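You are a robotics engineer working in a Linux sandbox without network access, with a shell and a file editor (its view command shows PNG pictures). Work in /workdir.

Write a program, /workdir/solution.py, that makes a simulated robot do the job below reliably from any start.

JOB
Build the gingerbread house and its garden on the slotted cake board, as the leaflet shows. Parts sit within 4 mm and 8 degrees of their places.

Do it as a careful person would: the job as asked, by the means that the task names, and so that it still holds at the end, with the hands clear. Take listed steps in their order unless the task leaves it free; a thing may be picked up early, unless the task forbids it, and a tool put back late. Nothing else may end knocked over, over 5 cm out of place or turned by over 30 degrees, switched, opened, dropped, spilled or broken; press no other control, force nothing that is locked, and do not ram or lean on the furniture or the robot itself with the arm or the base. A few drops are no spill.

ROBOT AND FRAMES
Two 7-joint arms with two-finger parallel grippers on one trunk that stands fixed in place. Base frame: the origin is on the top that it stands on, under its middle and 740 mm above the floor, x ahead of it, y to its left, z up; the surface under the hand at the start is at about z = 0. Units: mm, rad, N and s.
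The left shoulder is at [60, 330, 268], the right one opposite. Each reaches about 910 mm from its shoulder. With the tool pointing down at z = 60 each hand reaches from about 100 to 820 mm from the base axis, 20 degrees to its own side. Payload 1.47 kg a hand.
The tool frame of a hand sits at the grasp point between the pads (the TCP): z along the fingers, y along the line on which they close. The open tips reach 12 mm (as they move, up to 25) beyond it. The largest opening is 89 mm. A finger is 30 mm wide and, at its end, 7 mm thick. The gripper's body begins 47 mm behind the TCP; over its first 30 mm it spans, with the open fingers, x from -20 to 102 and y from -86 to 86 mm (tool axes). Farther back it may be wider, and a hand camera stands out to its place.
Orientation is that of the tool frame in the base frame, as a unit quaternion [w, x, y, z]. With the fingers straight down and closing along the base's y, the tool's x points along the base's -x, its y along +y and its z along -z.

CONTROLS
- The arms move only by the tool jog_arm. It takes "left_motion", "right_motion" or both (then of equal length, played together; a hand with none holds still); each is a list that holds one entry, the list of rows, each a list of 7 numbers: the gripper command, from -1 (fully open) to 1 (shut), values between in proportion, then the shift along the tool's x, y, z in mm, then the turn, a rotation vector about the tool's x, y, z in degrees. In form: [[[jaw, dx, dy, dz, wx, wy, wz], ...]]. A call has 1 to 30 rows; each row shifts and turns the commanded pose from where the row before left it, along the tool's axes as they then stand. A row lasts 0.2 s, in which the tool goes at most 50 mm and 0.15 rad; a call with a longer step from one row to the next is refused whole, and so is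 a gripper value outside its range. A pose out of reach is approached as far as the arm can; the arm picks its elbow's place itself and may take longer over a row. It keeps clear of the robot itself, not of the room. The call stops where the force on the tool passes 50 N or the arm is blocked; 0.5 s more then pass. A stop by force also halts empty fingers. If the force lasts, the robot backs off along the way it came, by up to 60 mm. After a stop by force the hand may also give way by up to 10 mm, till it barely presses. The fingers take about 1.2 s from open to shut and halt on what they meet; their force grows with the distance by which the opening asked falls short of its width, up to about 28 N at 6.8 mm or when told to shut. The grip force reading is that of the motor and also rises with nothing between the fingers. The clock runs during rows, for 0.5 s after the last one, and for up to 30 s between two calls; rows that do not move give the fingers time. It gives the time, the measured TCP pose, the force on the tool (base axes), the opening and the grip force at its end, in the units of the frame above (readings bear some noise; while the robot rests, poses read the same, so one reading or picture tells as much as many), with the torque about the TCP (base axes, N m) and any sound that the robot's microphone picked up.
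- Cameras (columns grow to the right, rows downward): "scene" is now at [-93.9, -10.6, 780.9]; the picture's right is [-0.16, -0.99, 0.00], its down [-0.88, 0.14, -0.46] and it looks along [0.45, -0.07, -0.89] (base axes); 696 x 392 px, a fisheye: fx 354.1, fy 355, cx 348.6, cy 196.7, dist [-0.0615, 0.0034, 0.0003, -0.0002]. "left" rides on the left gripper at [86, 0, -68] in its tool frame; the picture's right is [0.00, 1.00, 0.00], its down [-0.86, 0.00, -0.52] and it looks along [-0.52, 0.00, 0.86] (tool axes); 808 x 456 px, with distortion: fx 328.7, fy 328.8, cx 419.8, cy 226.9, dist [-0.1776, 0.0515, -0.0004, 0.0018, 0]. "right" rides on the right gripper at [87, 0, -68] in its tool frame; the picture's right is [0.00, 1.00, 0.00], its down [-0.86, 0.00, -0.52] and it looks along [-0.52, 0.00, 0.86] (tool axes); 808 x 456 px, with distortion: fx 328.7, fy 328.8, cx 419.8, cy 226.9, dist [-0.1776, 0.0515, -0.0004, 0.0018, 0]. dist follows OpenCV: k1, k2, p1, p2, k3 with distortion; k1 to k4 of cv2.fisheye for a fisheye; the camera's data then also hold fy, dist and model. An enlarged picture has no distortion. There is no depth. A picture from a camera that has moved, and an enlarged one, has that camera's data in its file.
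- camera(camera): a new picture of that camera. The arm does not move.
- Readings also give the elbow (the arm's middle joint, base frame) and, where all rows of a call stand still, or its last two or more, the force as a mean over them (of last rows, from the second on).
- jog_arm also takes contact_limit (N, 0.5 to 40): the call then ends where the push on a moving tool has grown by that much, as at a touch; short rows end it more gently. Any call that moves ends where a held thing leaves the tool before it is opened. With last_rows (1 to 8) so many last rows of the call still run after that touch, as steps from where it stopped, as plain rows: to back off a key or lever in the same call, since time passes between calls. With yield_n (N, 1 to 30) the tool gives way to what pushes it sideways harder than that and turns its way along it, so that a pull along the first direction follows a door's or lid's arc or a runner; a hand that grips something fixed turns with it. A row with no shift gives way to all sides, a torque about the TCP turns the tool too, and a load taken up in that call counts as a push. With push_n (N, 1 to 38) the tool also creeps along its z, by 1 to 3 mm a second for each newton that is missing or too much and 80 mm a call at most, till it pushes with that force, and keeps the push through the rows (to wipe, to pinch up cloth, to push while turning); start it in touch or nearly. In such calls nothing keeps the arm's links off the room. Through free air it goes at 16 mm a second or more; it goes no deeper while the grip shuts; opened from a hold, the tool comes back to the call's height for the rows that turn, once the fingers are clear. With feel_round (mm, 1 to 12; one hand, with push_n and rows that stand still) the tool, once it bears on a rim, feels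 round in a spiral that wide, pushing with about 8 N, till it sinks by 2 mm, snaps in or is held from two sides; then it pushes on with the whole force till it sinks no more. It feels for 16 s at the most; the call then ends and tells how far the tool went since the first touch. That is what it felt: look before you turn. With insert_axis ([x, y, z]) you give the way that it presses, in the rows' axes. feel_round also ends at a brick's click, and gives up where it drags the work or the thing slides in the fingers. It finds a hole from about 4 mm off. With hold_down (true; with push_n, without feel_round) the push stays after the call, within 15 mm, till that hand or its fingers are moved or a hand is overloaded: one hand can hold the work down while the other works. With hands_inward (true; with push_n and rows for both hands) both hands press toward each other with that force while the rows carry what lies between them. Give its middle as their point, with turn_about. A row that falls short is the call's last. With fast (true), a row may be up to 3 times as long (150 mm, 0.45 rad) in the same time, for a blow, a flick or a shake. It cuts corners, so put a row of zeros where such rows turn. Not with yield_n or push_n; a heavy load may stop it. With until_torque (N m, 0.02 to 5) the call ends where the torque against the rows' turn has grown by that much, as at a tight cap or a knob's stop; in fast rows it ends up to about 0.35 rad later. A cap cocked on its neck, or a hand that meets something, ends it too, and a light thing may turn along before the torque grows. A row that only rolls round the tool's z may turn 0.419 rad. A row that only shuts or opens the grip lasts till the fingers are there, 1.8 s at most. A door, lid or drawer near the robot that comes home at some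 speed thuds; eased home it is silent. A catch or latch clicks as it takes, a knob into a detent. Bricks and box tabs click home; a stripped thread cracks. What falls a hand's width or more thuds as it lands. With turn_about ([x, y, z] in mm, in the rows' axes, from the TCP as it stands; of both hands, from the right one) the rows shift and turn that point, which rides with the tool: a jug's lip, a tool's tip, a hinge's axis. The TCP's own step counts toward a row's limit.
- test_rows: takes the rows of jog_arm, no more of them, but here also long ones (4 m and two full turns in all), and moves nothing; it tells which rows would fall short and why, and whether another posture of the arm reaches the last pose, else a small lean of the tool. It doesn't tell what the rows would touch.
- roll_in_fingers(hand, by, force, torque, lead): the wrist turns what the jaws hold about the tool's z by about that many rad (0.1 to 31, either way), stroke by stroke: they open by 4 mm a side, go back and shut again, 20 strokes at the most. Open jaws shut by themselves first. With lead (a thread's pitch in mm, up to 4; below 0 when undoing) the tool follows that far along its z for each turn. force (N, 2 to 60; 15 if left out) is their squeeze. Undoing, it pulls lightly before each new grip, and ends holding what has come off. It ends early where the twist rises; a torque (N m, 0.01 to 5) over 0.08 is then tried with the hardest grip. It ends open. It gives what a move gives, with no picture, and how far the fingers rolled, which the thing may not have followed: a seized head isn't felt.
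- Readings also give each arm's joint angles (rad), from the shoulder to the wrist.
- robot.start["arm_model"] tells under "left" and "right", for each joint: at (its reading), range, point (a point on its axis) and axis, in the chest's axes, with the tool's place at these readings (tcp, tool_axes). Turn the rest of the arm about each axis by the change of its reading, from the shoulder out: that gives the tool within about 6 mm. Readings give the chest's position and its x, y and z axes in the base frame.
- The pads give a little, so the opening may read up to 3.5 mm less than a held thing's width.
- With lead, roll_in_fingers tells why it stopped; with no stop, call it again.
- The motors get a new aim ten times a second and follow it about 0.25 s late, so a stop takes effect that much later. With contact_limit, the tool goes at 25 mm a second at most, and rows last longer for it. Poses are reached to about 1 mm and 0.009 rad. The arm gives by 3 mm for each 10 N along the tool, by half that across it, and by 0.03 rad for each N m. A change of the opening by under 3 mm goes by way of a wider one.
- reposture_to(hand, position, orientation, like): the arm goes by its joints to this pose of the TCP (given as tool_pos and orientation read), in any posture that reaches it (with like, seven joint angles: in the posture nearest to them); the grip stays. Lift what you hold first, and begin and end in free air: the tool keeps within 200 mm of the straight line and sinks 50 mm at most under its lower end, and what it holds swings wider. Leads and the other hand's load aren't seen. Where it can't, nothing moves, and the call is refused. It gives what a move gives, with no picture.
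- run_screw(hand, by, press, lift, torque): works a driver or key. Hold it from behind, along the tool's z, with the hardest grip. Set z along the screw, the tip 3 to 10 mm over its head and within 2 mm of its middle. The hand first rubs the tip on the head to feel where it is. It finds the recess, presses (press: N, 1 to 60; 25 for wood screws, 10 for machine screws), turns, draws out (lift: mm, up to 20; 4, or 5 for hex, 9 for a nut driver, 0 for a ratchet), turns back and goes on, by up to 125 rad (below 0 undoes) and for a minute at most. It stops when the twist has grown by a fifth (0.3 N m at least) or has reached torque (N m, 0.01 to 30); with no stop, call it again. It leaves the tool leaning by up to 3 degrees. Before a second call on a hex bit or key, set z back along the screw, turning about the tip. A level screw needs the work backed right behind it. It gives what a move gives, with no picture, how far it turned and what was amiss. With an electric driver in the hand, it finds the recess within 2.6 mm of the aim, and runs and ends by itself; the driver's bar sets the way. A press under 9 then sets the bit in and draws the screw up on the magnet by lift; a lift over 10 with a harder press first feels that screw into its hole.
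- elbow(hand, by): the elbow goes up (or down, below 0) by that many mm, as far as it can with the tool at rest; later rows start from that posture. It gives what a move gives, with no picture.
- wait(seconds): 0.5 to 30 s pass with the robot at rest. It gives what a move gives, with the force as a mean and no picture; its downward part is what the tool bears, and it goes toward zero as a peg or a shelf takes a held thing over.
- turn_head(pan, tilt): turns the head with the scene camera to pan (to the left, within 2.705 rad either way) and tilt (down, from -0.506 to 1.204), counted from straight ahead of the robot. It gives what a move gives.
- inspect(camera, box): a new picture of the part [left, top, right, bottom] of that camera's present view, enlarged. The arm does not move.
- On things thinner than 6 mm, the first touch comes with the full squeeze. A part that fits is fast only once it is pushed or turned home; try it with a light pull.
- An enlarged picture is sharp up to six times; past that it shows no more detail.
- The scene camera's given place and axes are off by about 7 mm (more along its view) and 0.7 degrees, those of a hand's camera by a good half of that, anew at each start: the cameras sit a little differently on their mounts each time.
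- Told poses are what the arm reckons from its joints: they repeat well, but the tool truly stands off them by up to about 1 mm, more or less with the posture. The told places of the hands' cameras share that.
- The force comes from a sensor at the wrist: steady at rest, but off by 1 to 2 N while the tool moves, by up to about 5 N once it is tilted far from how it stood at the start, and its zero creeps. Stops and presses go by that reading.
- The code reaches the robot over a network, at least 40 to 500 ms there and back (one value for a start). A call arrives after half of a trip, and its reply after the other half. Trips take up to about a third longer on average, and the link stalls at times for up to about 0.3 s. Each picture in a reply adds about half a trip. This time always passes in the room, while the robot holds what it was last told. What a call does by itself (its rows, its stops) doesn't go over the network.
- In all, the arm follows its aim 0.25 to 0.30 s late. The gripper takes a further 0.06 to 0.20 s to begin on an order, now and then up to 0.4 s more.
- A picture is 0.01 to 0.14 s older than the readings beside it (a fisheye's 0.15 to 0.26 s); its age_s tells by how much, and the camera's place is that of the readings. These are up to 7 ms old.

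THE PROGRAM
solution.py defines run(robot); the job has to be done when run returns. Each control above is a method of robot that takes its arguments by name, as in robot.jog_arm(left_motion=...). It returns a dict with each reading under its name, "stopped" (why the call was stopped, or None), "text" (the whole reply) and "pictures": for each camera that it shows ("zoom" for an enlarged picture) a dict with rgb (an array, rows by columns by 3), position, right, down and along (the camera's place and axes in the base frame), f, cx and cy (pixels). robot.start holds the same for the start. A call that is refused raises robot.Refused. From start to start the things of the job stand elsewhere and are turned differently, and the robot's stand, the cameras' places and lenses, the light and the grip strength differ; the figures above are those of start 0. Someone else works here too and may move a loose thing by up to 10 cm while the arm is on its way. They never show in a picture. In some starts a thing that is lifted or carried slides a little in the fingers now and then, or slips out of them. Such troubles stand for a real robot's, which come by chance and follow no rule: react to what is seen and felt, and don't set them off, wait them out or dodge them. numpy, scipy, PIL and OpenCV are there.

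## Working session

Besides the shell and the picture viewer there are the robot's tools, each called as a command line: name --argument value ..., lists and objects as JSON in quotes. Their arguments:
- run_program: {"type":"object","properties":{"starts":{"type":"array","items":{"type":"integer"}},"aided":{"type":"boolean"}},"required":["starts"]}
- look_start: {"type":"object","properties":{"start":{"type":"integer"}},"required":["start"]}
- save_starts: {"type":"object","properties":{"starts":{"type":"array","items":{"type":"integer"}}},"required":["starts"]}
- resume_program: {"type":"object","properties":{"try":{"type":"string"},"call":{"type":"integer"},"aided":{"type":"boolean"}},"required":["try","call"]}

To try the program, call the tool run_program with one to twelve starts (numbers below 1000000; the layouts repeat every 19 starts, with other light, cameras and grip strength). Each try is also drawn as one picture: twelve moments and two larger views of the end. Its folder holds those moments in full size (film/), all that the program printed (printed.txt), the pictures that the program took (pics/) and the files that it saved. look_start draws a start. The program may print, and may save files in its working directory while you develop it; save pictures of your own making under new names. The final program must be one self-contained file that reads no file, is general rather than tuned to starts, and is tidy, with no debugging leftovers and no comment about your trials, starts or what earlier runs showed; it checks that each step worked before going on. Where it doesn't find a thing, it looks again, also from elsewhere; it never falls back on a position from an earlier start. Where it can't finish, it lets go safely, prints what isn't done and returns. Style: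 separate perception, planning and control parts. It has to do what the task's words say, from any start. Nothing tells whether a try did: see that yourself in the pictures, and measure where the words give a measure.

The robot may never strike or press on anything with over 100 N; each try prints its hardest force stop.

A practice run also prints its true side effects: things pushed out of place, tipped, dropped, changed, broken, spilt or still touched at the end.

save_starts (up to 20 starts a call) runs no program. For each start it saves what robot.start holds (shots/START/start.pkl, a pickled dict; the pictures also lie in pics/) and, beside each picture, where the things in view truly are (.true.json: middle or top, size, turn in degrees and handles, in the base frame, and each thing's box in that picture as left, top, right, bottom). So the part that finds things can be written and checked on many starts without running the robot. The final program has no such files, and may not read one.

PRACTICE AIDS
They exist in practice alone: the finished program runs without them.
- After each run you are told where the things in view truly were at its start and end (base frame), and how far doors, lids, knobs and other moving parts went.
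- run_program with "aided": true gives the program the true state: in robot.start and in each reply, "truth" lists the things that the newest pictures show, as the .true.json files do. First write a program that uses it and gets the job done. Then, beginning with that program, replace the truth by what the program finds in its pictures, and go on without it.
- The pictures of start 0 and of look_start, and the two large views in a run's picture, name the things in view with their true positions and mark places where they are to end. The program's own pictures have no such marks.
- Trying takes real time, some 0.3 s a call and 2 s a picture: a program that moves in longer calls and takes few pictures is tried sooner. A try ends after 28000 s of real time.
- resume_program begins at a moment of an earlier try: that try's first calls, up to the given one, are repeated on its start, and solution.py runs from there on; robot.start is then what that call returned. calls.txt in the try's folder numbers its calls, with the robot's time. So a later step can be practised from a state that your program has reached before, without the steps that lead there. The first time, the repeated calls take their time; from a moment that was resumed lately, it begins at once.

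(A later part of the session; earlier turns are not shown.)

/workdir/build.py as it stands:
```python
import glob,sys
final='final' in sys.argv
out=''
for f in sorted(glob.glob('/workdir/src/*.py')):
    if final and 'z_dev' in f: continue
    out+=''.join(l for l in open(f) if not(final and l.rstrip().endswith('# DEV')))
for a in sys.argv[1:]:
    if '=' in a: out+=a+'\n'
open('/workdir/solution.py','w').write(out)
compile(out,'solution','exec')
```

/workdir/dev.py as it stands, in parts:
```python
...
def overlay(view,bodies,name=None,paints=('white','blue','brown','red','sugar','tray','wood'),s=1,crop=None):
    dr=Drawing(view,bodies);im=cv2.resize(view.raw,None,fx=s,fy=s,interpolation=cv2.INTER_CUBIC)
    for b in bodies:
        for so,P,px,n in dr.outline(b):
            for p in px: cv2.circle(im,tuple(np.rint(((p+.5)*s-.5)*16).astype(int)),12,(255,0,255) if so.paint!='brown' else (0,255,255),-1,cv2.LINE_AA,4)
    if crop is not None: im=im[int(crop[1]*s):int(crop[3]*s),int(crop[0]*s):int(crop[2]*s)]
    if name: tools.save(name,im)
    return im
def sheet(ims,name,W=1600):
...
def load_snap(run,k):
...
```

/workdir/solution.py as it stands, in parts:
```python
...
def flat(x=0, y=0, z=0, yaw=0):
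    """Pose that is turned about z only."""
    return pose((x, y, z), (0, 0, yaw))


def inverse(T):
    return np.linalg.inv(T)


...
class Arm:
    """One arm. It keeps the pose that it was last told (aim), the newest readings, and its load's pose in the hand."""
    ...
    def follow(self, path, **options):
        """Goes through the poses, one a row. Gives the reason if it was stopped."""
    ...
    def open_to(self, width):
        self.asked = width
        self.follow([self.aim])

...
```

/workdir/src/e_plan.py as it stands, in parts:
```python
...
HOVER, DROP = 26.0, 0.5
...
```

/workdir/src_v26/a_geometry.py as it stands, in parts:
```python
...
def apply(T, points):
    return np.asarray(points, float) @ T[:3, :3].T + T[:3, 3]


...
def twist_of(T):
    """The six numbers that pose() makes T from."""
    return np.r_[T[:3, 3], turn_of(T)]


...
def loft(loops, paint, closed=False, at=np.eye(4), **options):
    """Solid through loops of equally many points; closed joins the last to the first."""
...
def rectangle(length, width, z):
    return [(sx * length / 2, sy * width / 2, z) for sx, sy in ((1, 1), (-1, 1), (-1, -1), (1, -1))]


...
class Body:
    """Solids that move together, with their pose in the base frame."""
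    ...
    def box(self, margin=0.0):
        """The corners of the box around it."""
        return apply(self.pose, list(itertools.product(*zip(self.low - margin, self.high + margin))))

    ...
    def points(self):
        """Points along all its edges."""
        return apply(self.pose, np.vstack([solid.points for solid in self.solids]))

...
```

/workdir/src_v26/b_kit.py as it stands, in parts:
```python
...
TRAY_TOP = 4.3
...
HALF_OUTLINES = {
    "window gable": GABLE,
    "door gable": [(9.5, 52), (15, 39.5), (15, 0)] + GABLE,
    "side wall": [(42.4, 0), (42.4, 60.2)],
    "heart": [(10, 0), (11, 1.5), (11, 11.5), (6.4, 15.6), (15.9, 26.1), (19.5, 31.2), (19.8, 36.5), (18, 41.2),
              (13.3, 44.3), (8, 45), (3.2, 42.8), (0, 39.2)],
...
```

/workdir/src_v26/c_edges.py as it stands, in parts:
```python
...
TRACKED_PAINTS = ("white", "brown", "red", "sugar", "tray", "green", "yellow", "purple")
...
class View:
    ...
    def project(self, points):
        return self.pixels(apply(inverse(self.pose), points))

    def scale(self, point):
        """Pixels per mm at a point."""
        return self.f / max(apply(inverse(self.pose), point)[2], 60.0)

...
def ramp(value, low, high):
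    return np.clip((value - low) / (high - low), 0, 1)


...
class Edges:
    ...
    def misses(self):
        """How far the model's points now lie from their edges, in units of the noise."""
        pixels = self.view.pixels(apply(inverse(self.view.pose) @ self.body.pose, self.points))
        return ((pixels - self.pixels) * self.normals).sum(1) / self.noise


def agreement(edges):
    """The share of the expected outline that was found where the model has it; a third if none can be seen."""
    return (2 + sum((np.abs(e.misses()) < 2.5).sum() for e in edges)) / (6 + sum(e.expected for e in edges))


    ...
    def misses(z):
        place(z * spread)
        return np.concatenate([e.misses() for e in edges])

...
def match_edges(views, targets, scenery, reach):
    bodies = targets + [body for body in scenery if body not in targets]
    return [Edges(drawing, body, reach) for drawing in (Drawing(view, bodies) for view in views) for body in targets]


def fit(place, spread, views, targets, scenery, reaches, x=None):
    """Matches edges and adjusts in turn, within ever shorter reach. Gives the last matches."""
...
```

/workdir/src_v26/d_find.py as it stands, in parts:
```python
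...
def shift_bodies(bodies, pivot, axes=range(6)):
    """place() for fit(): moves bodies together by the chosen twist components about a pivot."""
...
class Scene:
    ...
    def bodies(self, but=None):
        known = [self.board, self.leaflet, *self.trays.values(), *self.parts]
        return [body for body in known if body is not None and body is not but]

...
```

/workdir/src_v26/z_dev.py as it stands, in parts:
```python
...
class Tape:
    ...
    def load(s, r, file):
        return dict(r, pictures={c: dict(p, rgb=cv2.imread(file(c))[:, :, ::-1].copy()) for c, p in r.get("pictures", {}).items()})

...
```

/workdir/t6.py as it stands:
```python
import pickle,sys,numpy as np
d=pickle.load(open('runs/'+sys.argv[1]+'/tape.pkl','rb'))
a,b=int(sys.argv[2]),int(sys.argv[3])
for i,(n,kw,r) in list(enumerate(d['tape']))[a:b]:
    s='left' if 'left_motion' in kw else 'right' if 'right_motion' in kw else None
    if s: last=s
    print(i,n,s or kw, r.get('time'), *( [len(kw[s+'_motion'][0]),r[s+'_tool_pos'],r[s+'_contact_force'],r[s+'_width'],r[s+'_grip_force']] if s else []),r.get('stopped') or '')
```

resume_program --try "026_start203" --call 179 --aided true

```text
start 203: the program ran to its end; ended at 272 s after 24 calls; force stops 0; side effects: none; picture: runs/031_start203/film.png
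truly, at the start (base frame, mm): slotted cake board middle [493.0, 10.0, 12.0], turned 87.0 degrees; gingerbread door gable middle [430.0, -274.0, 56.0], turned 89.0 degrees; gingerbread window gable middle [385.0, -274.0, 56.0], turned 89.0 degrees; gingerbread side wall middle [474.0, -331.0, 34.0], turned 89.0 degrees; gingerbread roof panel middle [575.0, -332.0, 15.0], turned 89.0 degrees; gingerbread tree foot middle [443.0, 246.0, 35.0], turned 90.0 degrees; gingerbread tree top middle [398.0, 246.0, 43.0], turned 90.0 degrees; gingerbread fence middle [488.0, 241.0, 23.0], turned 90.0 degrees; gingerbread side wall middle [476.0, -219.0, 34.0], turned 89.0 degrees; gingerbread roof panel middle [577.0, -220.0, 15.0], turned 89.0 degrees; gingerbread tree foot middle [443.0, 346.0, 35.0], turned 90.0 degrees; gingerbread tree top middle [398.0, 346.0, 43.0], turned 90.0 degrees; gingerbread fence middle [488.0, 349.0, 23.0], turned 90.0 degrees; gingerbread door middle [533.0, 245.0, 28.0], turned 90.0 degrees; gingerbread heart middle [533.0, 345.0, 27.0], turned 90.0 degrees; peppermint stick middle [581.0, 295.0, 17.0], turned 0.0 degrees
truly, at the end (base frame, mm): slotted cake board middle [493.0, 10.0, 12.0], turned 87.0 degrees; gingerbread door gable middle [490.0, 11.0, 64.0], turned 88.0 degrees; gingerbread window gable middle [397.0, 15.0, 64.0], turned 88.0 degrees; gingerbread side wall middle [445.0, 64.0, 42.0], turned -2.0 degrees; gingerbread roof panel middle [575.0, -332.0, 15.0], turned 89.0 degrees; gingerbread tree foot middle [442.0, 246.0, 35.0], turned 90.0 degrees; gingerbread tree top middle [397.0, 246.0, 43.0], turned 90.0 degrees; gingerbread fence middle [487.0, 241.0, 23.0], turned 90.0 degrees; gingerbread side wall middle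 [442.0, -39.0, 42.0], turned -2.0 degrees; gingerbread roof panel middle [550.0, -164.0, 24.0], turned 90.0 degrees; gingerbread tree foot middle [443.0, 346.0, 35.0], turned 90.0 degrees; gingerbread tree top middle [398.0, 346.0, 43.0], turned 90.0 degrees; gingerbread fence middle [488.0, 349.0, 23.0], turned 90.0 degrees; gingerbread door middle [521.0, 34.0, 36.0], turned -157.0 degrees; gingerbread heart middle [533.0, -62.0, 35.0], turned -92.0 degrees; peppermint stick middle [581.0, 295.0, 17.0], turned -1.0 degrees
None [ 0.3 -0.6 -1.1]
260.4 [ 576.9 -220.6   37.1] 19.5 3.6 rel [ 0.04 -0.51 22.1 ] 0 89.0 [-0.1  0.2  0. ] 
262.9 [ 570.8 -208.8   62.2] 19.5 3.3 rel [ 0.18 -0.76 22.2 ] 0 89.0 [-0.4 -0.5 -1.4] 
264.1 [ 566.4 -196.9   76.9] 19.5 4.0 rel [-0.46 -0.8  22.9 ] 0 89.0 [ 0.3  0.  -1.4] 
265.2 [ 561.7 -185.    90.7] 19.5 3.7 rel [ 0.24 -0.91 22.7 ] 0 89.0 [ 0.  -0.3 -1. ] 
266.3 [ 556.  -172.8  103.9] 19.5 3.9 rel [-0.06 -0.71 21.9 ] 0 89.0 [-0.5  0.  -1. ] 
267.5 [ 551.  -160.5  118.9] 20.0 0.0 rel [-1.12  3.9  94.88] 13 90.0 [-0.2 -0.2 -1.1] 
268.6 [ 551.1 -158.7  120.4] 17.5 0.1 rel [-1.19  5.9  96.36] 13 90.0 [-0.4  0.6  0.3] stopped in row 1 (right hand): the held thing left the tool;
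269.8 [ 546.  -149.   133.2] 17.5 0.0 rel [  4.12  15.35 109.15] 13 90.0 [ 0.  -0.4 -1.1] 
270.9 [ 540.4 -136.7  146.8] 17.5 0.1 rel [  9.96  27.58 122.71] 13 90.0 [ 0.1 -0.1 -0.9] 
272.1 [ 535.5 -123.8  161.5] 17.5 0.2 rel [ 15.03  40.45 137.37] 13 90.0 [ 0.1 -0.1 -0.8]
```

```bash
cd /workdir && python3 - <<'EOF'
import glob,re,numpy as np
for run in sorted(glob.glob('runs/0[12]*')):
    try: L=open(run+'/log.txt').read().split('\n')
    except: continue
    kind=None;n=0;ev=[]
    for l in L:
        if l.startswith('====='): kind=l[6:].rsplit(' ',1)[0];n+=1
        m=re.match(r'held#?(\d*) \[([^\]]*)\]',l)
        if m:
            t=np.array(m[2].split(),float)
            if t[2]<-2.5: ev.append(f'{n}:{kind} {t[2]:.1f}')
        if 'left the tool' in l and l.startswith(('travel','lower')) or 'slipped' in l or 'did not come' in l: ev.append(f'{n}:{kind} DROP')
    if n>3: print(run[5:],n,ev)
EOF
awk -v pat="red gumdrop" '/^=====/{on=($0~pat)} on' runs/026_start108/log.txt | grep -v "^fits\|^elbow\|guess" | cut -c1-200
```

```text
010_start0 7 []
010_start16 4 []
010_start8 4 []
014_start0 19 []
014_start12 19 []
015_start0 19 ['18:yellow gumdrop DROP']
015_start12 19 ['7:roof panel -2.8', '18:yellow gumdrop DROP']
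015_start5 16 ['16:red gumdrop -2.6']
015_start8 14 ['8:roof panel -4.0', '14:fence DROP']
019_start10 16 ['2:door gable -15.7', '3:side wall -12.3', '5:heart -3.9']
019_start2 17 ['7:roof panel -5.1']
019_start3 15 ['7:roof panel -3.4', '8:roof panel -3.8']
019_start4 19 []
019_start6 19 ['6:door -2.9']
019_start7 18 ['6:door -4.2']
019_start9 19 ['8:roof panel -3.4']
022_start1 19 []
022_start10 19 ['12:tree top -2.8']
022_start6 19 []
022_start8 19 []
023_start100 19 ['2:door gable -4.6', '7:roof panel -8.2']
023_start106 19 []
023_start107 19 []
023_start108 18 []
023_start109 19 []
023_start110 19 ['4:side wall -3.8']
023_start112 18 ['4:side wall -6.7']
023_start113 19 []
026_start108 19 ['8:roof panel -5.1', '16:red gumdrop DROP']
026_start112 19 []
026_start201 19 []
026_start202 19 []
026_start203 7 ['7:roof panel DROP', '7:roof panel DROP']
026_start204 19 []
026_start205 14 ['14:fence DROP']
026_start206 16 ['7:roof panel -2.9']
026_start207 19 []
026_start208 19 []
===== red gumdrop 638.40
plan left grip [-2.14  0.   30.28  0.   -5.    0.  ] open 35.50 cost 7.69
travel right [ 554.76 -214.69  301.77] -270.00 miss [0.64 0.59 0.13] 0.18 stretch 501.13 elbow [132.0, -322.9, 557.0] None
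travel left [567.43 198.43  84.57] 90.00 miss [ 0.47 -0.13  0.63] 0.34 stretch 458.60 elbow [205.1, 266.9, 520.2] None
pre#76 [-0.63 -1.43  0.   -0.    0.   -0.  ] agree [(0.92, 46)] 
down None [-0.26 -0.   -0.07] [-0.1 -0.1  0. ]
pre#77 [ 0.03 -0.06 -0.02 -0.    0.   -0.  ] agree [(0.85, 46)] 
grip 15.50 16.80 1.70 [ 0.2  0.  -0.1]
travel left [556.81 -17.57  60.62] 192.39 miss [ 0.29 -0.13  0.58] 0.30 stretch 546.96 elbow [227.1, 170.8, 456.1] None
held#78 [ 0.28 -0.35  0.19 -0.01 -1.6  -0.  ] agree [(0.83, 18), (0.6, 4), (0.33, 0)] 
lower None [1.   0.13 0.92] [0.2 0.  0.2] w 30.50
RETRY it slipped out
travel left [542.9  230.82 328.05] 180.00 miss [-0.9   1.08 -0.45] 0.25 stretch 435.31 elbow [62.1, 369.1, 563.0] None
travel right [ 542.9  -209.18  328.05] -180.00 miss [-0.   -0.32 -0.25] 0.21 stretch 439.90 elbow [55.0, -321.1, 566.0] None
settle [524.05 294.52] -0.29 0.59 from [518.34 295.92]
settle [ 509.04 -275.06] -1.12 0.45 from [ 504.5  -275.04]
gumdrop red gumdrop [553. -18.] 1.06 2.00
plan left grip [-2.14  0.   30.28  0.   -5.    0.  ] open 35.50 cost 8.25
travel left [556.79 -17.08  92.26] 195.00 miss [ 1.01 -0.52 -0.46] 0.18 stretch 549.33 elbow [219.8, 175.1, 466.0] None
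pre#81 [0.07 0.85 0.02 0.   0.   0.  ] agree [(0.87, 32)] truth-est [ 0.1  0.5 -0. ] yaw 36.0 tilt 0
down None [-0.24 -0.29 -0.88] [-0.4 -0.5  0.2]
pre#82 [ 0.22 -0.21 -0.02  0.   -0.    0.  ] agree [(0.87, 32)] truth-est [0.4 0.3 0. ] yaw 36.0 tilt 0
grip 15.50 16.30 2.70 [-0.6  0.1  0.5]
held#83 [-0.03 -0.26 -0.25 -0.02 -0.17 -0.  ] agree [(0.83, 17), (0.33, 0), (0.33, 0)] truth-est [ 1.1 -0.6  0.2] yaw 36.0 tilt 0
lower None [-0.27 -0.39  0.03] [-0.3 -0.1  0.2] w 16.30
held#84 [ 0.12 -0.05 -0.06 -0.   -0.32 -0.  ] agree [(0.73, 9), (0.33, 0), (0.33, 0)] truth-est [ 1.7 -0.6  0.1] yaw 35.6 tilt 0
placed#85 [ 0.18  0.09 -0.26 -0.4   1.22  0.  ] agree [(0.87, 32), (0.33, 0), (0.47, 9)] truth-est [ 1.6 -0.7  0.3] yaw 34.6 tilt 0
```

```bash
cd /workdir && grep -B3 -A2 -h "^grip 6.40 [0-9.]* \(1[2-9]\|2[0-9]\)\." runs/026*/log.txt | cut -c1-160; cat t11.py; python3 - <<'EOF'
import glob,numpy as np
F=[];R=[]
for run in sorted(glob.glob('/workdir/runs/026*')):
    prev=False
    for l in open(run+'/log.txt'):
        if l.startswith('grip 6.40'):
            a=l.replace('[',' ').replace(']',' ').split()
            (R if prev else F).append([float(x) for x in a[2:7]])
        prev=l.startswith('grip')
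for X in (F,R):
    X=np.array(X);print(len(X),np.histogram(X[:,1],[0,.5,1.5,3,5,8,12,30])[0], np.unique(X[:,0],return_counts=True))
EOF
```

```text
down None [ 0.8  -1.15 -0.53] [0.4 0.2 0.1]
  guess 0.85 [531.43 250.14  22.39] 90.11
pre#67 [-0.26  0.22 -0.17 -0.   -0.01  0.01] agree [(0.85, 102)] truth-est [-0.4  0.9  0.6] yaw -0.1 tilt 0
grip 6.40 6.50 19.10 [ 0.2  0.1 -0.1]
travel left [632.78 -88.46  89.83] 89.19 miss [-1.08 -0.14  0.77] 0.19 stretch 601.20 elbow [278.1, 189.8, 414.1] None
fits 0.79 drift [ 0.25  0.13 -0.55  0.03  0.02  0.02] w 6.50 19.00
--
down None [ 0.19 -0.04 -0.42] [ 0.4 -0.4 -0.1]
  guess 0.88 [ 477.82 -328.27   34.18] 91.07
pre#17 [ 0.38  0.05 -0.13 -0.01  0.01 -0.07] agree [(0.88, 200)] truth-est [-0.8  0.3 -0.2] yaw -0.1 tilt 0
grip 6.40 6.50 16.00 [-0.6 -0.7 -0.3]
travel right [461.06  63.57 153.82] -153.30 miss [ 0.54 -0.27  0.68] 0.15 stretch 503.74 elbow [156.1, -204.9, 521.1] None
fits 0.87 drift [-0.14 -0.34 -0.54  0.01 -0.12  0.  ] w 6.50 16.10
--
down None [-1.15 -0.57  0.4 ] [ 0.1 -0.2  0.3]
  guess 0.91 [385.17 154.09  35.29] 90.12
pre#47 [-0.37  0.08 -0.01 -0.01 -0.    0.  ] agree [(0.91, 100)] truth-est [-0.2  0.9 -0.3] yaw -0.1 tilt 0
grip 6.40 6.00 22.00 [0.3 0.1 0.3]
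travel left [ 444.55 -186.49  105.61] 92.33 miss [ 2.15 -0.01  0.29] 0.64 stretch 574.19 elbow [166.1, 118.0, 447.8] None
fits 0.80 drift [ 0.56  0.16 -0.07  0.05  0.03 -0.06] w 6.00 22.20
import glob,sys,collections,numpy as np
for run in sorted(glob.glob('runs/'+sys.argv[1]+'*')):
    a=np.array([[float(x) for x in l.split()[1:]] for l in open(run+'/log.txt') if l.startswith('cyc')])
    print(run)
    for asked in np.unique(a[:,2]):
        print(asked,*['| %d: '%w+' '.join('%.0f'%v if v>7 else '%.1f'%v for v in sorted(a[(a[:,2]==asked)&(abs(a[:,0]-w)<1.5),5])) for w in(12,16,25)])
114 [25  9 49 28  0  0  3] (array([6. , 6.5, 6.7, 6.8, 6.9, 7. , 7.1, 7.2, 7.3]), array([ 1,  2, 12, 45,  7,  5,  4, 31,  7]))
70 [12 23 33  2  0  0  0] (array([6.3, 6.7, 6.8, 6.9, 7. , 7.1, 7.2, 7.3]), array([ 1, 13, 24,  2,  5,  1, 21,  3]))
```

```bash
cd /workdir && python3 t11.py 024 2>&1 | cut -c1-250; python3 t11.py 025 2>&1 | cut -c1-250; grep -h "^cyc" runs/025_start10/log.txt | head -3
```

```text
runs/024_start10
Traceback (most recent call last):
  File "/workdir/t11.py", line 5, in <module>
    for asked in np.unique(a[:,2]):
                           ~^^^^^
IndexError: too many indices for array: array is 1-dimensional, but 2 were indexed
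runs/025_start10
5.9 | 12: 1.8 2.5 2.6 2.7 3.0 3.3 | 16: 1.8 2.0 2.0 2.2 2.4 2.7 3.2 16 16 | 25: 2.3
6.0 | 12: 0.5 1.7 1.8 1.8 2.0 2.0 2.1 2.9 3.2 16 | 16: 1.7 1.9 2.3 2.5 2.5 16 | 25: 0.3 1.4 1.9 2.1 2.1 2.1 2.2 2.2 3.0 3.1 15
6.1 | 12: 1.7 1.8 2.0 | 16: 2.0 2.1 2.6 2.6 2.7 2.8 | 25: 1.5 1.7 1.9 1.9 2.1 2.1 2.2 2.2 2.5 2.6 3.4
6.2 | 12: 0.8 1.4 1.4 1.5 2.0 2.1 2.2 2.7 3.0 | 16: 0.1 0.9 1.1 1.6 2.1 2.1 2.2 2.5 2.6 2.8 | 25: 0.0 0.1 2.1 2.1 2.3 2.3 2.3 2.4 2.6 2.6 2.7 2.7 2.8
6.3 | 12: 0.0 1.0 1.5 1.7 2.2 2.2 2.3 | 16: 0.6 0.7 1.4 1.5 1.8 1.8 1.9 2.2 2.3 2.3 2.5 2.8 2.8 | 25: 0.1 1.6 1.8 2.3 2.5 2.6 2.8
6.4 | 12: 0.0 0.8 1.0 1.0 1.1 1.7 1.8 2.8 2.9 | 16: 0.1 1.2 2.1 2.5 | 25: 0.3 2.4 2.6 2.9
6.5 | 12: 1.0 1.7 2.2 2.4 | 16: 1.4 1.8 2.0 2.1 2.3 2.3 2.4 2.7 | 25: 1.2 1.8 2.0 2.1 2.5 2.6
6.6 | 12: 0.1 0.1 0.1 0.3 0.5 1.0 1.6 2.3 | 16: 0.0 0.0 0.1 0.7 1.4 1.7 1.9 2.0 2.0 2.2 | 25: 0.1 0.1 0.2 1.6 1.9 2.4
6.7 | 12: 0.0 0.1 0.1 0.2 0.3 0.4 1.6 | 16: 0.0 0.1 0.1 1.8 1.9 1.9 2.0 2.0 2.2 | 25: 0.1 0.1 0.1 0.1
6.8 | 12: 0.0 0.0 0.1 0.1 0.2 0.2 1.0 1.8 2.2 | 16: 0.1 0.1 1.0 1.9 | 25: 0.0 0.0 0.0 0.0 0.0 0.0 0.0 0.1 0.1 0.2 0.8 2.0 2.1
6.9 | 12: 0.0 0.1 0.1 | 16: 0.0 0.0 0.1 0.6 1.0 1.1 1.4 | 25: 0.0 0.0 0.1 0.1 0.7 0.7 1.2
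7.0 | 12: 0.0 0.1 1.4 1.4 1.6 | 16: 0.0 0.0 0.0 0.1 0.1 | 25: 0.0 0.0 0.0 0.1 0.1 0.1
runs/025_start113
5.9 | 12: 0.0 2.3 2.8 3.2 3.4 3.4 | 16: 0.0 0.1 2.3 2.8 3.0 3.0 3.1 3.6 4.5 | 25: 3.1
6.0 | 12: 0.0 0.6 0.8 2.1 2.5 3.0 3.2 3.2 3.4 3.8 | 16: 0.0 0.0 1.4 1.5 3.7 3.9 | 25: 1.0 1.1 1.3 1.4 2.7 3.2 3.4 3.6 3.7 4.1 22
6.1 | 12: 0.1 2.0 2.9 | 16: 0.0 0.0 0.1 1.3 2.6 3.7 | 25: 0.0 0.4 1.0 1.0 1.8 2.4 2.7 2.8 3.2 3.4 3.5
6.2 | 12: 0.5 0.7 0.9 1.4 1.4 1.7 2.3 2.4 3.4 | 16: 0.0 0.0 0.1 0.3 0.4 1.0 1.5 1.9 3.3 3.4 | 25: 0.0 0.0 0.1 0.1 0.1 0.1 1.0 1.1 1.6 2.4 3.5 3.5 3.6
6.3 | 12: 0.0 0.0 0.1 0.2 0.6 1.4 2.1 | 16: 0.0 0.0 0.1 0.2 1.1 1.6 1.6 2.0 2.2 2.5 2.9 3.3 3.6 | 25: 0.0 0.0 0.1 0.1 0.1 1.1 3.5
6.4 | 12: 0.0 0.0 0.1 0.1 0.1 0.5 0.6 0.6 0.7 | 16: 0.1 0.8 1.2 3.7 | 25: 0.0 0.5 0.9 3.3
6.5 | 12: 0.6 1.4 2.8 2.9 | 16: 0.0 0.1 0.1 0.1 0.1 0.2 2.6 2.7 | 25: 0.1 0.2 0.2 1.9 2.8 2.8
6.6 | 12: 0.0 0.0 0.1 0.1 0.1 0.6 2.5 2.9 | 16: 0.0 0.0 0.1 0.1 0.1 0.4 1.1 1.4 2.0 2.0 | 25: 0.0 0.1 0.1 0.8 2.5 2.8
6.7 | 12: 0.0 0.0 0.1 0.1 0.1 0.7 1.2 | 16: 0.0 0.1 0.2 0.2 0.2 1.0 1.1 2.1 2.1 | 25: 0.0 0.1 0.1 0.6
6.8 | 12: 0.0 0.1 0.1 0.1 0.2 0.7 1.2 1.2 2.5 | 16: 0.0 0.1 0.1 0.2 | 25: 0.0 0.0 0.0 0.1 0.1 0.1 0.1 0.1 0.1 0.5 0.9 1.7 2.4
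6.9 | 12: 0.1 0.1 0.1 | 16: 0.0 0.0 0.0 0.1 0.1 0.1 1.7 | 25: 0.0 0.0 0.0 0.1 0.1 0.1 1.5
7.0 | 12: 0.1 0.1 0.1 0.2 0.3 | 16: 0.0 0.0 0.0 0.0 0.7 | 25: 0.0 0.0 0.1 0.1 0.2 0.2
cyc 16.00 16.00 6.50 6.80 1.80 1.80
cyc 12.54 12.90 6.00 6.80 2.00 1.80
cyc 12.00 11.60 6.20 7.10 0.50 0.80
```

```bash
cd /workdir && python3 - <<'EOF'
import glob,numpy as np
for run in sorted(glob.glob('/workdir/runs/026*')):
    o={'left':[],'right':[]};prev=False
    for l in open(run+'/log.txt'):
        if l.startswith('plan'): side=l.split()[1]
        if l.startswith('grip 6.40'):
            a=l.replace('[',' ').replace(']',' ').split()
            o[side].append(('' if prev else '|')+a[3][:-1])
        prev=l.startswith('grip')
    print(run[-8:],'R',' '.join(o['right']),'   L',' '.join(o['left']))
EOF
```

```text
start108 R |0.1 1.1 2.0 |2.5 |0.1 1.0 1.3 2.7 |0.1 0.0 1.8    L |3.2 |0.0 0.3 2.3 |1.3 2.8 |3.0 |2.2 |3.1 |0.0 0.4 1.5 0.1 2.4 |3.4
start112 R |0.5 0.2 1.7 |3.1 |0.2 0.9 0.4 2.0 |2.7    L |2.0 |3.1 |1.6 |2.5 |2.2 |3.5 |0.1 1.1 1.1 0.7 0.4 0.9 1.8 |3.4
start201 R |1.9 |3.1 |0.0 0.3 2.7 |3.3    L |2.5 |3.2 |1.6 |2.9 |2.0 |3.3 |19.1 |2.3
start202 R |2.3 |3.1 |0.0 1.0 1.6 |3.3    L |2.6 |3.7 |0.1 0.9 1.6 |2.9 |3.3 |0.0 0.6 0.5 1.8 |3.6 |0.1 1.3 3.9
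start203 R |1.0 2.0 |2.5 |3.2 |0.0 0.3 0.8 1.1 1.9    L |0.1 1.8 |2.3
start204 R |3.3 |0.0 0.0 0.8 1.9 |3.1 |0.1 1.3 2.7    L |1.3 2.1 |3.6 |1.7 |2.7 |2.8 |3.3 |0.2 0.7 2.3 |2.9
start205 R |2.0 |2.5 |2.8 |0.0 0.6 1.7    L |2.1 |3.2 |0.8 1.7 |2.6 |2.0 |2.5 |0.1 1.2 1.6 |0.0 2.5
start206 R |1.7 |2.0 |2.2 |16.0    L |2.0 |2.5 |0.9 2.2 |1.9 |2.0 |2.2 |2.7 |0.0 0.4 2.0
start207 R |2.2 |2.5 |0.0 0.5 2.8 |3.4    L |2.2 |3.1 |22.0 |2.6 |2.2 |3.0 |0.0 0.8 1.9 |2.1
start208 R |1.2 2.1 |2.6 |0.1 1.1 2.3 |3.3    L |0.9 2.5 |2.6 |1.3 3.1 |2.9 |2.7 |2.7 |0.1 0.2 1.8 |3.1
```

```bash
cd /workdir && python3 - <<'EOF'
import pickle
d=pickle.load(open('/workdir/runs/026_start201/tape.pkl','rb'))
for i,(n,kw,r) in enumerate(d['tape']):
    if (r.get('left_grip_force') or 0)>12: print(i,n,r['time'],r['left_width'],r['left_grip_force']); break
import os
os.system(f'python3 t6.py 026_start201 {i-4} {i+3}')
print(d['tape'][i][1], d['tape'][i-2][1])
EOF
```

```text
321 camera {'camera': 'left'} None 
322 jog_arm left 491.4 1 [532.6, 256.8, 74.5] [0.7, 0.0, -0.1] 24.5 0.0 
323 jog_arm left 493.4 6 [532.5, 255.5, 46.6] [0.4, 0.2, 0.1] 24.5 0.1 
324 camera {'camera': 'left'} None 
325 jog_arm left 495.6 1 [532.4, 256.8, 46.8] [0.5, 0.3, -0.1] 6.5 19.2 
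326 wait {'seconds': 0.5} 496.9 
327 jog_arm left 498.2 3 [532.2, 256.9, 59.5] [0.3, 0.2, -0.6] 6.5 18.6 
325 jog_arm 495.6 6.5 19.2
{'left_motion': [[[0.8560179977502812, 0.0, 1.1368683772161603e-13, 0.0, 7.032353988302341e-18, 8.228900308358189e-16, 1.5011481840713422e-17]]]} {'left_motion': [[[0.437570303712036, -1.185720339687606, 0.0419612594797627, 4.456735611320283, 4.38251736917927e-13, -4.8294571062867643e-11, -4.322104867896694e-18], [0.437570303712036, -1.1857203396839395, 0.0419612594797627, 4.456735611321278, -8.765011964651133e-14, 9.660193227683605e-12, 9.123447557441922e-18], [0.437570303712036, -1.1857203396846785, 0.04196125947987639, 4.456735611321051, -8.762569299552414e-14, 9.654735143701252e-12, -4.440047275795443e-18], [0.437570303712036, -1.1857203396853606, 0.0419612594797627, 4.456735611320866, -8.765011964651135e-14, 9.660193227683608e-12, 1.2229457988559354e-17], [0.437570303712036, -1.185720339686128, 0.04196125947987639, 4.4567356113206955, -8.763436920868774e-14, 9.655423955027249e-12, -1.3444133212354486e-17], [0.437570303712036, -1.1857203396869238, 0.0419612594797627, 4.456735611320468, -8.766334468248761e-14, 9.659265569674237e-12, 6.229070004081093e-18]]], 'contact_limit': 3.0}
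```

```bash
cd /workdir && cat > x1.py <<'EOF'

def run(robot):
    rd = dict(robot.start)
    arm = Arm(robot, 'left', rd)
    arm.asked = 25
    base = arm.aim.copy()
    rng = np.random.default_rng(1)
    out = open('cyc.txt', 'w')
    for k in range(400):
        off = rng.choice([0, 1, -1, 1.8, -1.8]); w = rng.choice([13, 25]); asked = rng.choice([6.2, 6.4, 6.6])
        arm.asked = w
        arm.follow([arm.aim, base @ flat(y=off)])
        arm.open_to(asked)
        print('cyc', off, w, asked, arm.opening, arm.squeeze, *arm.force, (inverse(base) @ arm.tool)[1, 3], file=out)
    arm.open_to(25)
    out.close()
EOF
python3 build.py && cat x1.py >> solution.py
```

```text
(no output)
```

resume_program --try "026_start201" --call 324 --aided true

```text
start 201: the program ran to its end; ended at 1642 s after 801 calls; force stops 0; side effects: none; picture: runs/032_start201/film.png
truly, at the start (base frame, mm): slotted cake board middle [538.0, 1.0, 12.0], turned 89.0 degrees; gingerbread door gable middle [470.0, -286.0, 56.0], turned 91.0 degrees; gingerbread window gable middle [425.0, -287.0, 56.0], turned 91.0 degrees; gingerbread side wall middle [516.0, -341.0, 34.0], turned 91.0 degrees; gingerbread roof panel middle [617.0, -339.0, 15.0], turned 91.0 degrees; gingerbread tree foot middle [485.0, 255.0, 35.0], turned 90.0 degrees; gingerbread tree top middle [440.0, 255.0, 43.0], turned 90.0 degrees; gingerbread fence middle [530.0, 251.0, 23.0], turned 90.0 degrees; gingerbread side wall middle [514.0, -229.0, 34.0], turned 91.0 degrees; gingerbread roof panel middle [615.0, -227.0, 15.0], turned 91.0 degrees; gingerbread tree foot middle [485.0, 355.0, 35.0], turned 90.0 degrees; gingerbread tree top middle [440.0, 355.0, 43.0], turned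 90.0 degrees; gingerbread fence middle [530.0, 359.0, 23.0], turned 90.0 degrees; gingerbread door middle [575.0, 255.0, 28.0], turned 90.0 degrees; gingerbread heart middle [575.0, 355.0, 27.0], turned 90.0 degrees; peppermint stick middle [623.0, 305.0, 17.0], turned 0.0 degrees
truly, at the end (base frame, mm): slotted cake board middle [538.0, 1.0, 12.0], turned 89.0 degrees; gingerbread door gable middle [535.0, 1.0, 64.0], turned 89.0 degrees; gingerbread window gable middle [442.0, 2.0, 64.0], turned 89.0 degrees; gingerbread roof panel middle [489.0, -38.0, 101.0], turned 89.0 degrees; gingerbread tree foot middle [522.0, -107.0, 43.0], turned 89.0 degrees; gingerbread tree top middle [521.0, -107.0, 63.0], turned 179.0 degrees; gingerbread fence middle [532.0, 252.0, 23.0], turned 90.0 degrees; gingerbread side wall middle [488.0, -50.0, 42.0], turned -1.0 degrees; gingerbread roof panel middle [488.0, 41.0, 101.0], turned 89.0 degrees; gingerbread tree foot middle [560.0, 108.0, 43.0], turned -91.0 degrees; gingerbread tree top middle [560.0, 108.0, 63.0], turned -2.0 degrees; gingerbread fence middle [533.0, 357.0, 23.0], turned 90.0 degrees; gingerbread door middle [565.0, 25.0, 36.0], turned -156.0 degrees; gingerbread heart middle [580.0, -69.0, 35.0], turned -91.0 degrees; peppermint stick middle [488.0, 1.0, 126.0], turned 89.0 degrees; red gumdrop middle [613.0, 459.0, 10.0], turned 51.0 degrees
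```

```bash
cd /workdir && python3 - <<'EOF'
import numpy as np
a=np.array([[float(x) for x in l.split()[1:]] for l in open('runs/032_start201/cyc.txt')])
for asked in (6.2,6.4,6.6):
  for w in (13,25):
    print(asked,w,*['| %.1f: n%d ok%d L%d'%(o,len(f),(f>1.5).sum(),(f>9).sum()) for o in (0,1,1.8) for f in [a[(a[:,2]==asked)&(a[:,1]==w)&(abs(a[:,0])==o),4]]])
print(a[a[:,4]>9], np.flatnonzero(a[:,4]>9))
print(a[:40,[0,1,2,3,4]].T)
EOF
```

```text
6.2 13 | 0.0: n11 ok1 L0 | 1.0: n21 ok3 L0 | 1.8: n23 ok6 L2
6.2 25 | 0.0: n5 ok0 L0 | 1.0: n33 ok5 L0 | 1.8: n27 ok9 L4
6.4 13 | 0.0: n19 ok0 L0 | 1.0: n25 ok2 L0 | 1.8: n25 ok4 L2
6.4 25 | 0.0: n9 ok0 L0 | 1.0: n40 ok2 L0 | 1.8: n26 ok2 L1
6.6 13 | 0.0: n18 ok2 L0 | 1.0: n31 ok3 L1 | 1.8: n22 ok0 L0
6.6 25 | 0.0: n13 ok0 L0 | 1.0: n27 ok0 L0 | 1.8: n25 ok4 L1
[[ 1.         13.          6.6         6.5        19.          0.4
   0.2        -0.3         0.99899748]
 [ 1.8        25.          6.2         5.9        22.9         0.4
   0.2         0.          1.99907036]
 [-1.8        25.          6.2         5.9        20.9         0.1
   0.1        -0.2        -1.59899628]
 [-1.8        25.          6.2         5.9        21.7         0.3
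   0.6        -0.1        -2.29967744]
 [ 1.8        25.          6.2         5.9        21.2         0.7
   0.5        -0.1         1.49871597]
 [ 1.8        13.          6.2         5.9        19.6         0.6
   0.5         0.          2.0002673 ]
 [-1.8        13.          6.4         5.9        20.          0.6
   0.6         0.         -2.10115529]
 [ 1.8        25.          6.6         5.9        18.          0.6
   0.7        -0.2         1.59968805]
 [ 1.8        13.          6.2         5.9        21.4         0.1
   0.8        -0.3         2.29967744]
 [ 1.8        13.          6.4         5.9        21.8         0.3
   0.9         0.2         1.69952888]
 [ 1.8        25.          6.4         5.9        21.6         0.4
   0.9         0.1         2.000716  ]] [ 13  16  43  68  97 129 141 150 266 307 312]
[[-1.  -1.8 -1.8  1.   1.  -1.   0.   1.8 -1.8  1.8  0.   0.  -1.8  1.
   0.  -1.   1.8  1.8 -1.8  0.  -1.   0.  -1.   1.8 -1.  -1.   1.   1.8
   1.   1.  -1.  -1.   0.  -1.8  1.8  0.   1.   0.   1.8 -1.8]
 [25.  13.  25.  25.  25.  25.  13.  25.  13.  13.  13.  13.  13.  13.
  13.  13.  25.  13.  13.  13.  25.  13.  25.  25.  13.  25.  13.  25.
  25.  13.  25.  25.  13.  13.  25.  25.  13.  13.  25.  13. ]
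 [ 6.6  6.2  6.2  6.4  6.2  6.4  6.6  6.4  6.4  6.2  6.6  6.4  6.4  6.6
   6.4  6.6  6.2  6.4  6.6  6.6  6.2  6.4  6.4  6.6  6.6  6.4  6.4  6.6
   6.6  6.6  6.6  6.6  6.4  6.6  6.6  6.6  6.4  6.6  6.6  6.4]
 [ 7.8  6.8  6.8  6.8  6.8  7.1  7.1  6.8  6.8  6.8  6.8  6.8  6.8  6.5
   6.8  7.1  5.9  6.5  6.8  6.5  6.5  6.8  6.5  6.5  6.8  6.5  6.5  7.1
   6.5  6.8  7.8  6.8  6.8  7.8  6.8  6.5  6.5  7.1  6.8  6.5]
 [ 0.   1.   2.3  3.4  3.7  0.2  1.2  2.2  2.3  0.9  2.9  1.3  2.5 19.
   1.5  0.  22.9  0.9  1.   1.3  0.   0.   1.3  0.   0.1  1.4  0.1  0.
   0.8  0.   0.1  0.   0.   0.1  0.3  0.9  0.1  0.1  0.3  1.3]]
```

```bash
cd /workdir && cat > t17.py <<'EOF'
from dev import *
import sys
rows=[]
for run in sorted(glob.glob('runs/'+sys.argv[1]+'*')):
    d=pickle.load(open(run+'/tape.pkl','rb'));T=d['tape']
    for s in d['snaps']:
        if not s['tag'].startswith('pre '): continue
        kind=s['tag'][4:]
        if kind not in HALF_OUTLINES: continue
        side=s['views'][0]['camera'];k=s['calls']
        if T[k][0]!='jog_arm' or len(T[k][1].get(side+'_motion',[[]])[0])!=1 or T[k][1][side+'_motion'][0][0][0]<0.8: continue
        a0=Arm(None,side,T[k-2][2]).tool;a1=Arm(None,side,T[k][2]).tool
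        P=min([P for n,P in s['parts'] if n==kind],key=lambda P:np.linalg.norm(P[:2,3]-a1[:2,3]))
        y0,y1=[apply(inverse(P),apply(a,(0,0,24)))[1] for a in (a0,a1)]
        rows.append((y0,y1,T[k][2][side+'_grip_force']))
        if rows[-1][2]>9: print(run,kind,rows[-1])
r=np.array(rows);print(len(r),r.std(0),np.corrcoef(r[:,:2].T)[0,1],np.histogram(abs(r[:,1]),[0,.5,1,1.5,2,5])[0])
EOF
python3 t17.py 026
```

```text
runs/026_start201 fence (np.float64(-1.0922971079357922), np.float64(-0.9942718168888405), 19.2)
runs/026_start206 side wall (np.float64(-0.33696239890622337), np.float64(-0.003456801454547076), 16.1)
runs/026_start207 tree foot (np.float64(1.0170097317251248), np.float64(0.9168026350649825), 22.0)
114 [0.55 0.55 3.02] 0.9076142700225363 [76 32  4  2  0]
```

```bash
cd /workdir && for r in 112:red 208:red 201:green; do echo "## $r"; grep "^gumdrop ${r#*:}" runs/026_start${r%:*}/log.txt; awk -v pat="${r#*:} gumdrop" '/^=====/{on=($0~pat)} on' runs/026_start${r%:*}/log.txt | grep -v "^fits\|^elbow" | cut -c1-140 | head -24; done
```

```text
## 112:red
gumdrop red gumdrop [583. 144.] 1.25 3.00
gumdrop red gumdrop [529. 222.] 1.22 3.00
===== red gumdrop 652.10
plan left grip [-2.14  0.   30.28  0.   -5.    0.  ] open 35.50 cost 5.96
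travel right [ 518.73 -297.16  301.77] -270.00 miss [ 0.47  1.56 -0.87] 0.18 stretch 470.90 elbow [92.8, -329.2, 564.0] None
travel left [584.36 143.47  84.57] 180.00 miss [-0.16  0.43 -0.27] 0.32 stretch 505.85 elbow [227.2, 235.9, 496.3] None
  guess 0.04 [582.22 143.47  14.29] 180.00
  guess 0.04 [575.22 143.47  14.29] 180.00
  guess 0.04 [578.72 137.41  14.29] 180.00
  guess 0.04 [585.72 137.41  14.29] 180.00
  guess 0.04 [589.22 143.47  14.29] 180.00
  guess 0.04 [585.72 149.53  14.29] 180.00
  guess 0.04 [578.72 149.53  14.29] 180.00
pre#76 [-0.  0.  0. -0.  0.  0.] agree [(0.04, 46)] 
RETRY it is not where it was
travel right [ 504.68 -296.91  328.05] -180.00 miss [-0.68 -0.69  0.15] 0.21 stretch 397.91 elbow [1.1, -321.0, 560.1] None
travel left [504.68 143.09 328.05] 180.00 miss [0.02 0.31 0.35] 0.42 stretch 431.95 elbow [56.2, 353.0, 564.8] None
settle [465.42 203.64] 0.02 0.55 from [460.43 205.52]
settle [ 456.85 -359.95] 0.12 0.60 from [ 453.33 -357.79]
gumdrop red gumdrop [529. 222.] 1.22 3.00
plan left grip [-9.14  0.   30.28  0.   -5.    0.  ] open 35.50 cost 8.55
travel left [528.76 214.49  84.55] 90.00 miss [ 0.14 -0.09 -0.15] 0.23 stretch 417.40 elbow [174.1, 265.0, 535.0] None
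  guess 0.92 [529.42 223.64  14.3 ] 90.00
pre#78 [ 0.01 -0.66  0.03 -0.    0.    0.  ] agree [(0.92, 46)] 
down None [-0.12 -0.5  -0.48] [0.1 0.  0.3]
  guess 0.85 [529.41 224.05  14.4 ] 90.00
## 208:red
gumdrop red gumdrop [ 688. -108.] 1.26 3.00
gumdrop red gumdrop [ 673. -162.] 1.24 3.00
===== red gumdrop 639.50
plan left grip [ 4.41  0.   31.18  0.   20.    0.  ] open 35.50 cost 15.38
travel right [ 595.37 -305.2   301.77] -270.00 miss [-0.77 -0.1  -0.47] 0.41 stretch 535.62 elbow [171.1, -327.1, 544.0] None
travel left [ 684.69 -106.32   81.19] 150.00 miss [0.91 0.02 1.21] 0.16 stretch 606.70 elbow [262.8, 147.0, 387.0] None
  guess 0.05 [ 688.51 -108.53   10.01] 150.00
  guess 0.04 [ 682.45 -105.03   10.01] 150.00
  guess 0.04 [ 682.45 -112.03   10.01] 150.00
  guess 0.04 [ 688.51 -115.53   10.01] 150.00
  guess 0.05 [ 694.57 -112.03   10.01] 150.00
  guess 0.04 [ 694.57 -105.03   10.01] 150.00
  guess 0.04 [ 688.51 -101.53   10.01] 150.00
pre#78 [ 0.  0. -0. -0. -0. -0.] agree [(0.04, 39)] 
RETRY it is not where it was
travel left [582.07 188.61 328.05] 180.00 miss [-0.17  1.09 -0.05] 0.36 stretch 475.08 elbow [101.1, 325.9, 563.0] None
travel right [ 582.07 -251.39  328.05] -180.00 miss [-0.57  0.19  0.15] 0.62 stretch 462.48 elbow [87.7, -327.0, 563.9] None
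settle [523.72 250.28] -0.90 0.60 from [517.9  251.01]
settle [ 506.   -344.94] 3.21 0.64 from [ 501.24 -343.41]
gumdrop red gumdrop [ 673. -162.] 1.24 3.00
plan right grip [-2.14  0.   30.28  0.   -5.    0.  ] open 35.50 cost 30.39
travel left [595.37 139.78 301.77] 270.00 miss [ 0.53  0.92 -0.87] 0.29 stretch 545.77 elbow [173.9, 253.0, 532.0] None
travel right [ 676.04 -162.51   80.26] -180.00 miss [-0.84  0.11  1.04] 0.46 stretch 587.05 elbow [298.1, -262.0, 432.9] None
  guess 0.92 [ 672.84 -162.41   10.02] 180.00
pre#80 [ 1.05 -0.1   0.03 -0.    0.   -0.  ] agree [(0.92, 46)] 
down None [-0.18  0.31  0.11] [ 0.7  0.3 -0.4]
## 201:green
gumdrop green gumdrop [382. 426.] 0.98 2.00
gumdrop green gumdrop [319. 456.] 0.80 2.00
===== green gumdrop 583.40
plan left grip [-2.14  0.   30.28  0.   -5.    0.  ] open 35.50 cost 5.02
travel left [384.96 426.13  80.24] 180.00 miss [ 2.24  1.57 -0.94] 0.55 stretch 291.12 elbow [74.2, 365.1, 563.1] None
travel right [ 601.4  -171.18  301.77] -270.00 miss [ 0.2  -0.42  0.03] 0.25 stretch 545.62 elbow [183.0, -316.9, 539.1] None
  guess 0.04 [382.82 426.13   9.97] -180.00
  guess 0.04 [375.82 426.13   9.97] -180.00
  guess 0.04 [379.32 420.07   9.97] -180.00
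  guess 0.04 [386.32 420.07   9.97] -180.00
  guess 0.04 [389.82 426.13   9.97] -180.00
  guess 0.04 [386.32 432.19   9.97] -180.00
  guess 0.04 [379.32 432.19   9.97] -180.00
pre#81 [ 0.  0.  0. -0.  0.  0.] agree [(0.04, 46)] 
RETRY it is not where it was
travel right [ 587.93 -219.61  328.05] -180.00 miss [-0.03 -0.29  0.15] 0.29 stretch 472.65 elbow [95.9, -318.0, 563.0] None
travel left [587.93 220.39 328.05] 180.00 miss [-0.33  0.91  0.25] 0.38 stretch 472.50 elbow [97.9, 327.8, 563.1] None
settle [566.38 302.49] -0.16 0.59 from [560.3  304.77]
settle [ 549.32 -284.61] 0.90 0.41 from [ 544.84 -284.75]
gumdrop green gumdrop [319. 456.] 0.80 2.00
plan left grip [-2.14  0.   30.28  0.   -5.    0.  ] open 35.50 cost 5.00
travel right [ 601.4  -171.18  301.77] -270.00 miss [-0.1   0.08  0.63] 0.41 stretch 545.62 elbow [181.9, -319.1, 539.0] None
travel left [322.09 458.53  80.25] 210.00 miss [ 2.91  1.17 -1.05] 0.72 stretch 246.39 elbow [10.0, 380.9, 557.0] None
  guess 0.92 [320.92 457.8    9.93] -150.00
pre#83 [-0.76  0.06 -0.05 -0.   -0.   -0.  ] agree [(0.92, 46)] 
down None [ 0.92  0.43 -0.6 ] [ 0.5  0.3 -0.2]
```

```bash
cd /workdir && cat > t18.py <<'EOF'
from dev import *
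sc,vs,tag=load_snap('026_start112',77);print(tag)
ims=[]
for v,side in zip(vs[:2],('left','right')):
    u=v.project(sc.trays[side].box());lo=np.maximum(u.min(0)-15,0);hi=u.max(0)+15
    ims.append(overlay(v,sc.bodies(),s=2.6,crop=(*lo,*hi)))
sheet(ims,'s',1700)
EOF
python3 t18.py
```

```text
stock red gumdrop
```

View /workdir/v/s.png

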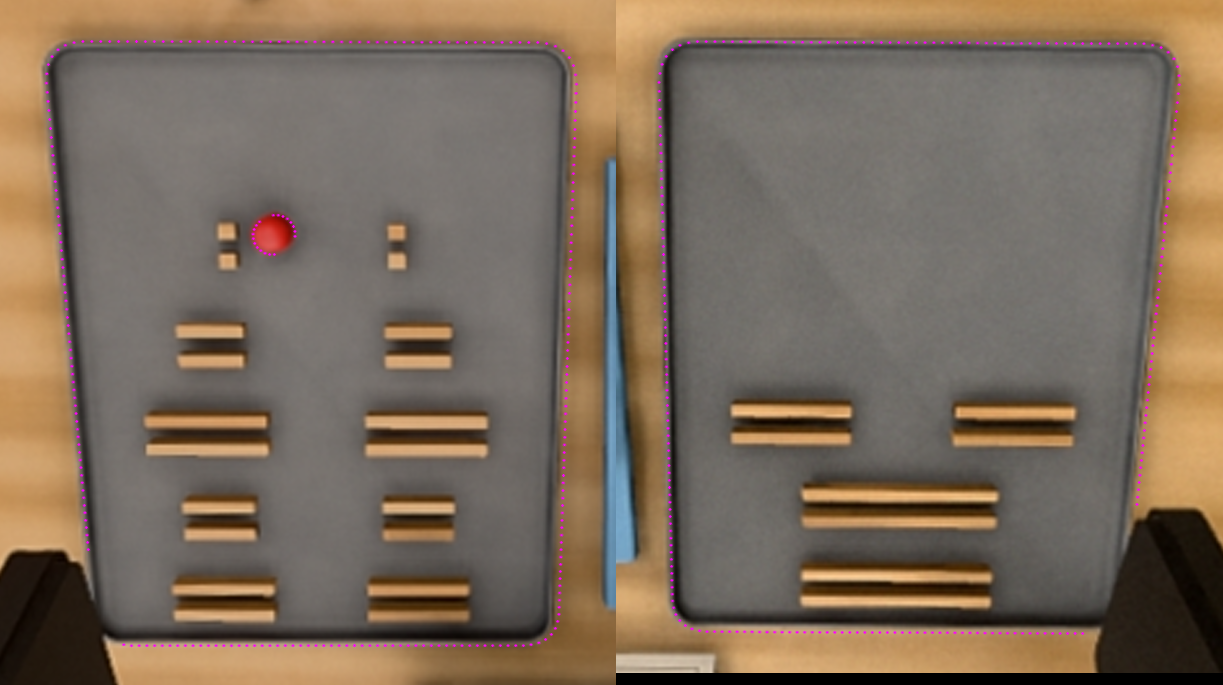

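```bash
cd /workdir && cat > t18.py <<'EOF'
from dev import *
import dev
old=likeness
def likeness2(rgb,paint):
    if paint=='wood':
        r,g,b=np.moveaxis(np.log(np.maximum(rgb,0)+6),-1,0)
        return ramp(r-b,0.25,0.5)*ramp(g,4.2,4.6)
    return old(rgb,paint)
dev.likeness=likeness2;dev.TRACKED_PAINTS=TRACKED_PAINTS+('wood',)
def tray(L,W,dx,dy):
    def rounded(inset, z):
        corners = rectangle(L - 32, W - 32, z)
        return [(dx+x + (16 - inset) * np.cos(a), dy+y + (16 - inset) * np.sin(a), z) for k, (x, y, _) in enumerate(corners) for a in (k + np.linspace(0, 1, 4)) * np.pi / 2]
    return [loft([rounded(3, 0), rounded(0, 12), rounded(3, 12), rounded(6, TRAY_TOP)], "tray", spacing=4)]
ims=[]
for run in ('026_start112','026_start208','026_start201','026_start108'):
  d=pickle.load(open('runs/'+run+'/tape.pkl','rb'));k=[i for i,s in enumerate(d['snaps']) if s['tag'].startswith('stock')][0]
  sc,vs,tag=load_snap(run,k)
  for v,side in zip(vs[:2],('left','right')):
    T=sc.trays[side];P0=d['snaps'][0]['trays'][side];rails=Body(T.solids[1:],P0)
    e=fit(shift_bodies([rails],P0,(0,1,5)),(10,10,4),[v],[rails],[],(4,2,1.5))
    body=Body(T.solids[:1],rails.pose)
    E=match_edges([v],[body],[],5)[0];m=E.misses()*E.noise/v.scale(body.middle)
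    o=[np.median(m[s]) for s in (E.points[:,0]>145,E.points[:,0]<-145,E.points[:,1]>115,E.points[:,1]<-115)]
    print(run,side,'rails vs start',twist_of(inverse(P0)@rails.pose)[[0,1,5]],'agree %.2f'%agreement(e),'model outside by',np.array(o))
    if run.endswith('112'):
        sc.trays[side].pose=rails.pose
        u=v.project(sc.trays[side].box());lo=np.maximum(u.min(0)-15,0);hi=u.max(0)+15
        ims.append(overlay(v,sc.bodies(),s=2.6,crop=(*lo,*hi)))
sheet(ims,'s',1700)
EOF
python3 t18.py
```

```text
026_start112 left rails vs start [-0.45  0.38  0.03] agree 0.56 model outside by [-4.25  6.46  2.27  0.56]
026_start112 right rails vs start [-0.52 -0.31 -0.1 ] agree 0.52 model outside by [-4.13  6.48  2.16  0.34]
026_start208 left rails vs start [0.57 0.55 0.03] agree 0.61 model outside by [-4.84  6.41  2.37  0.47]
026_start208 right rails vs start [-0.69 -0.96 -0.66] agree 0.47 model outside by [-5.04  6.32  1.16  1.38]
026_start201 left rails vs start [0.84 0.25 0.04] agree 0.72 model outside by [-4.41  6.31  2.76  0.08]
026_start201 right rails vs start [-0.51 -0.49 -0.35] agree 0.55 model outside by [-3.48  6.34  1.97  0.67]
026_start108 left rails vs start [0.36 0.56 0.06] agree 0.65 model outside by [-4.23  6.39  2.28  0.49]
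026_start108 right rails vs start [-0.5  -0.22 -0.07] agree 0.55 model outside by [-3.59  6.2   1.91  0.29]
```

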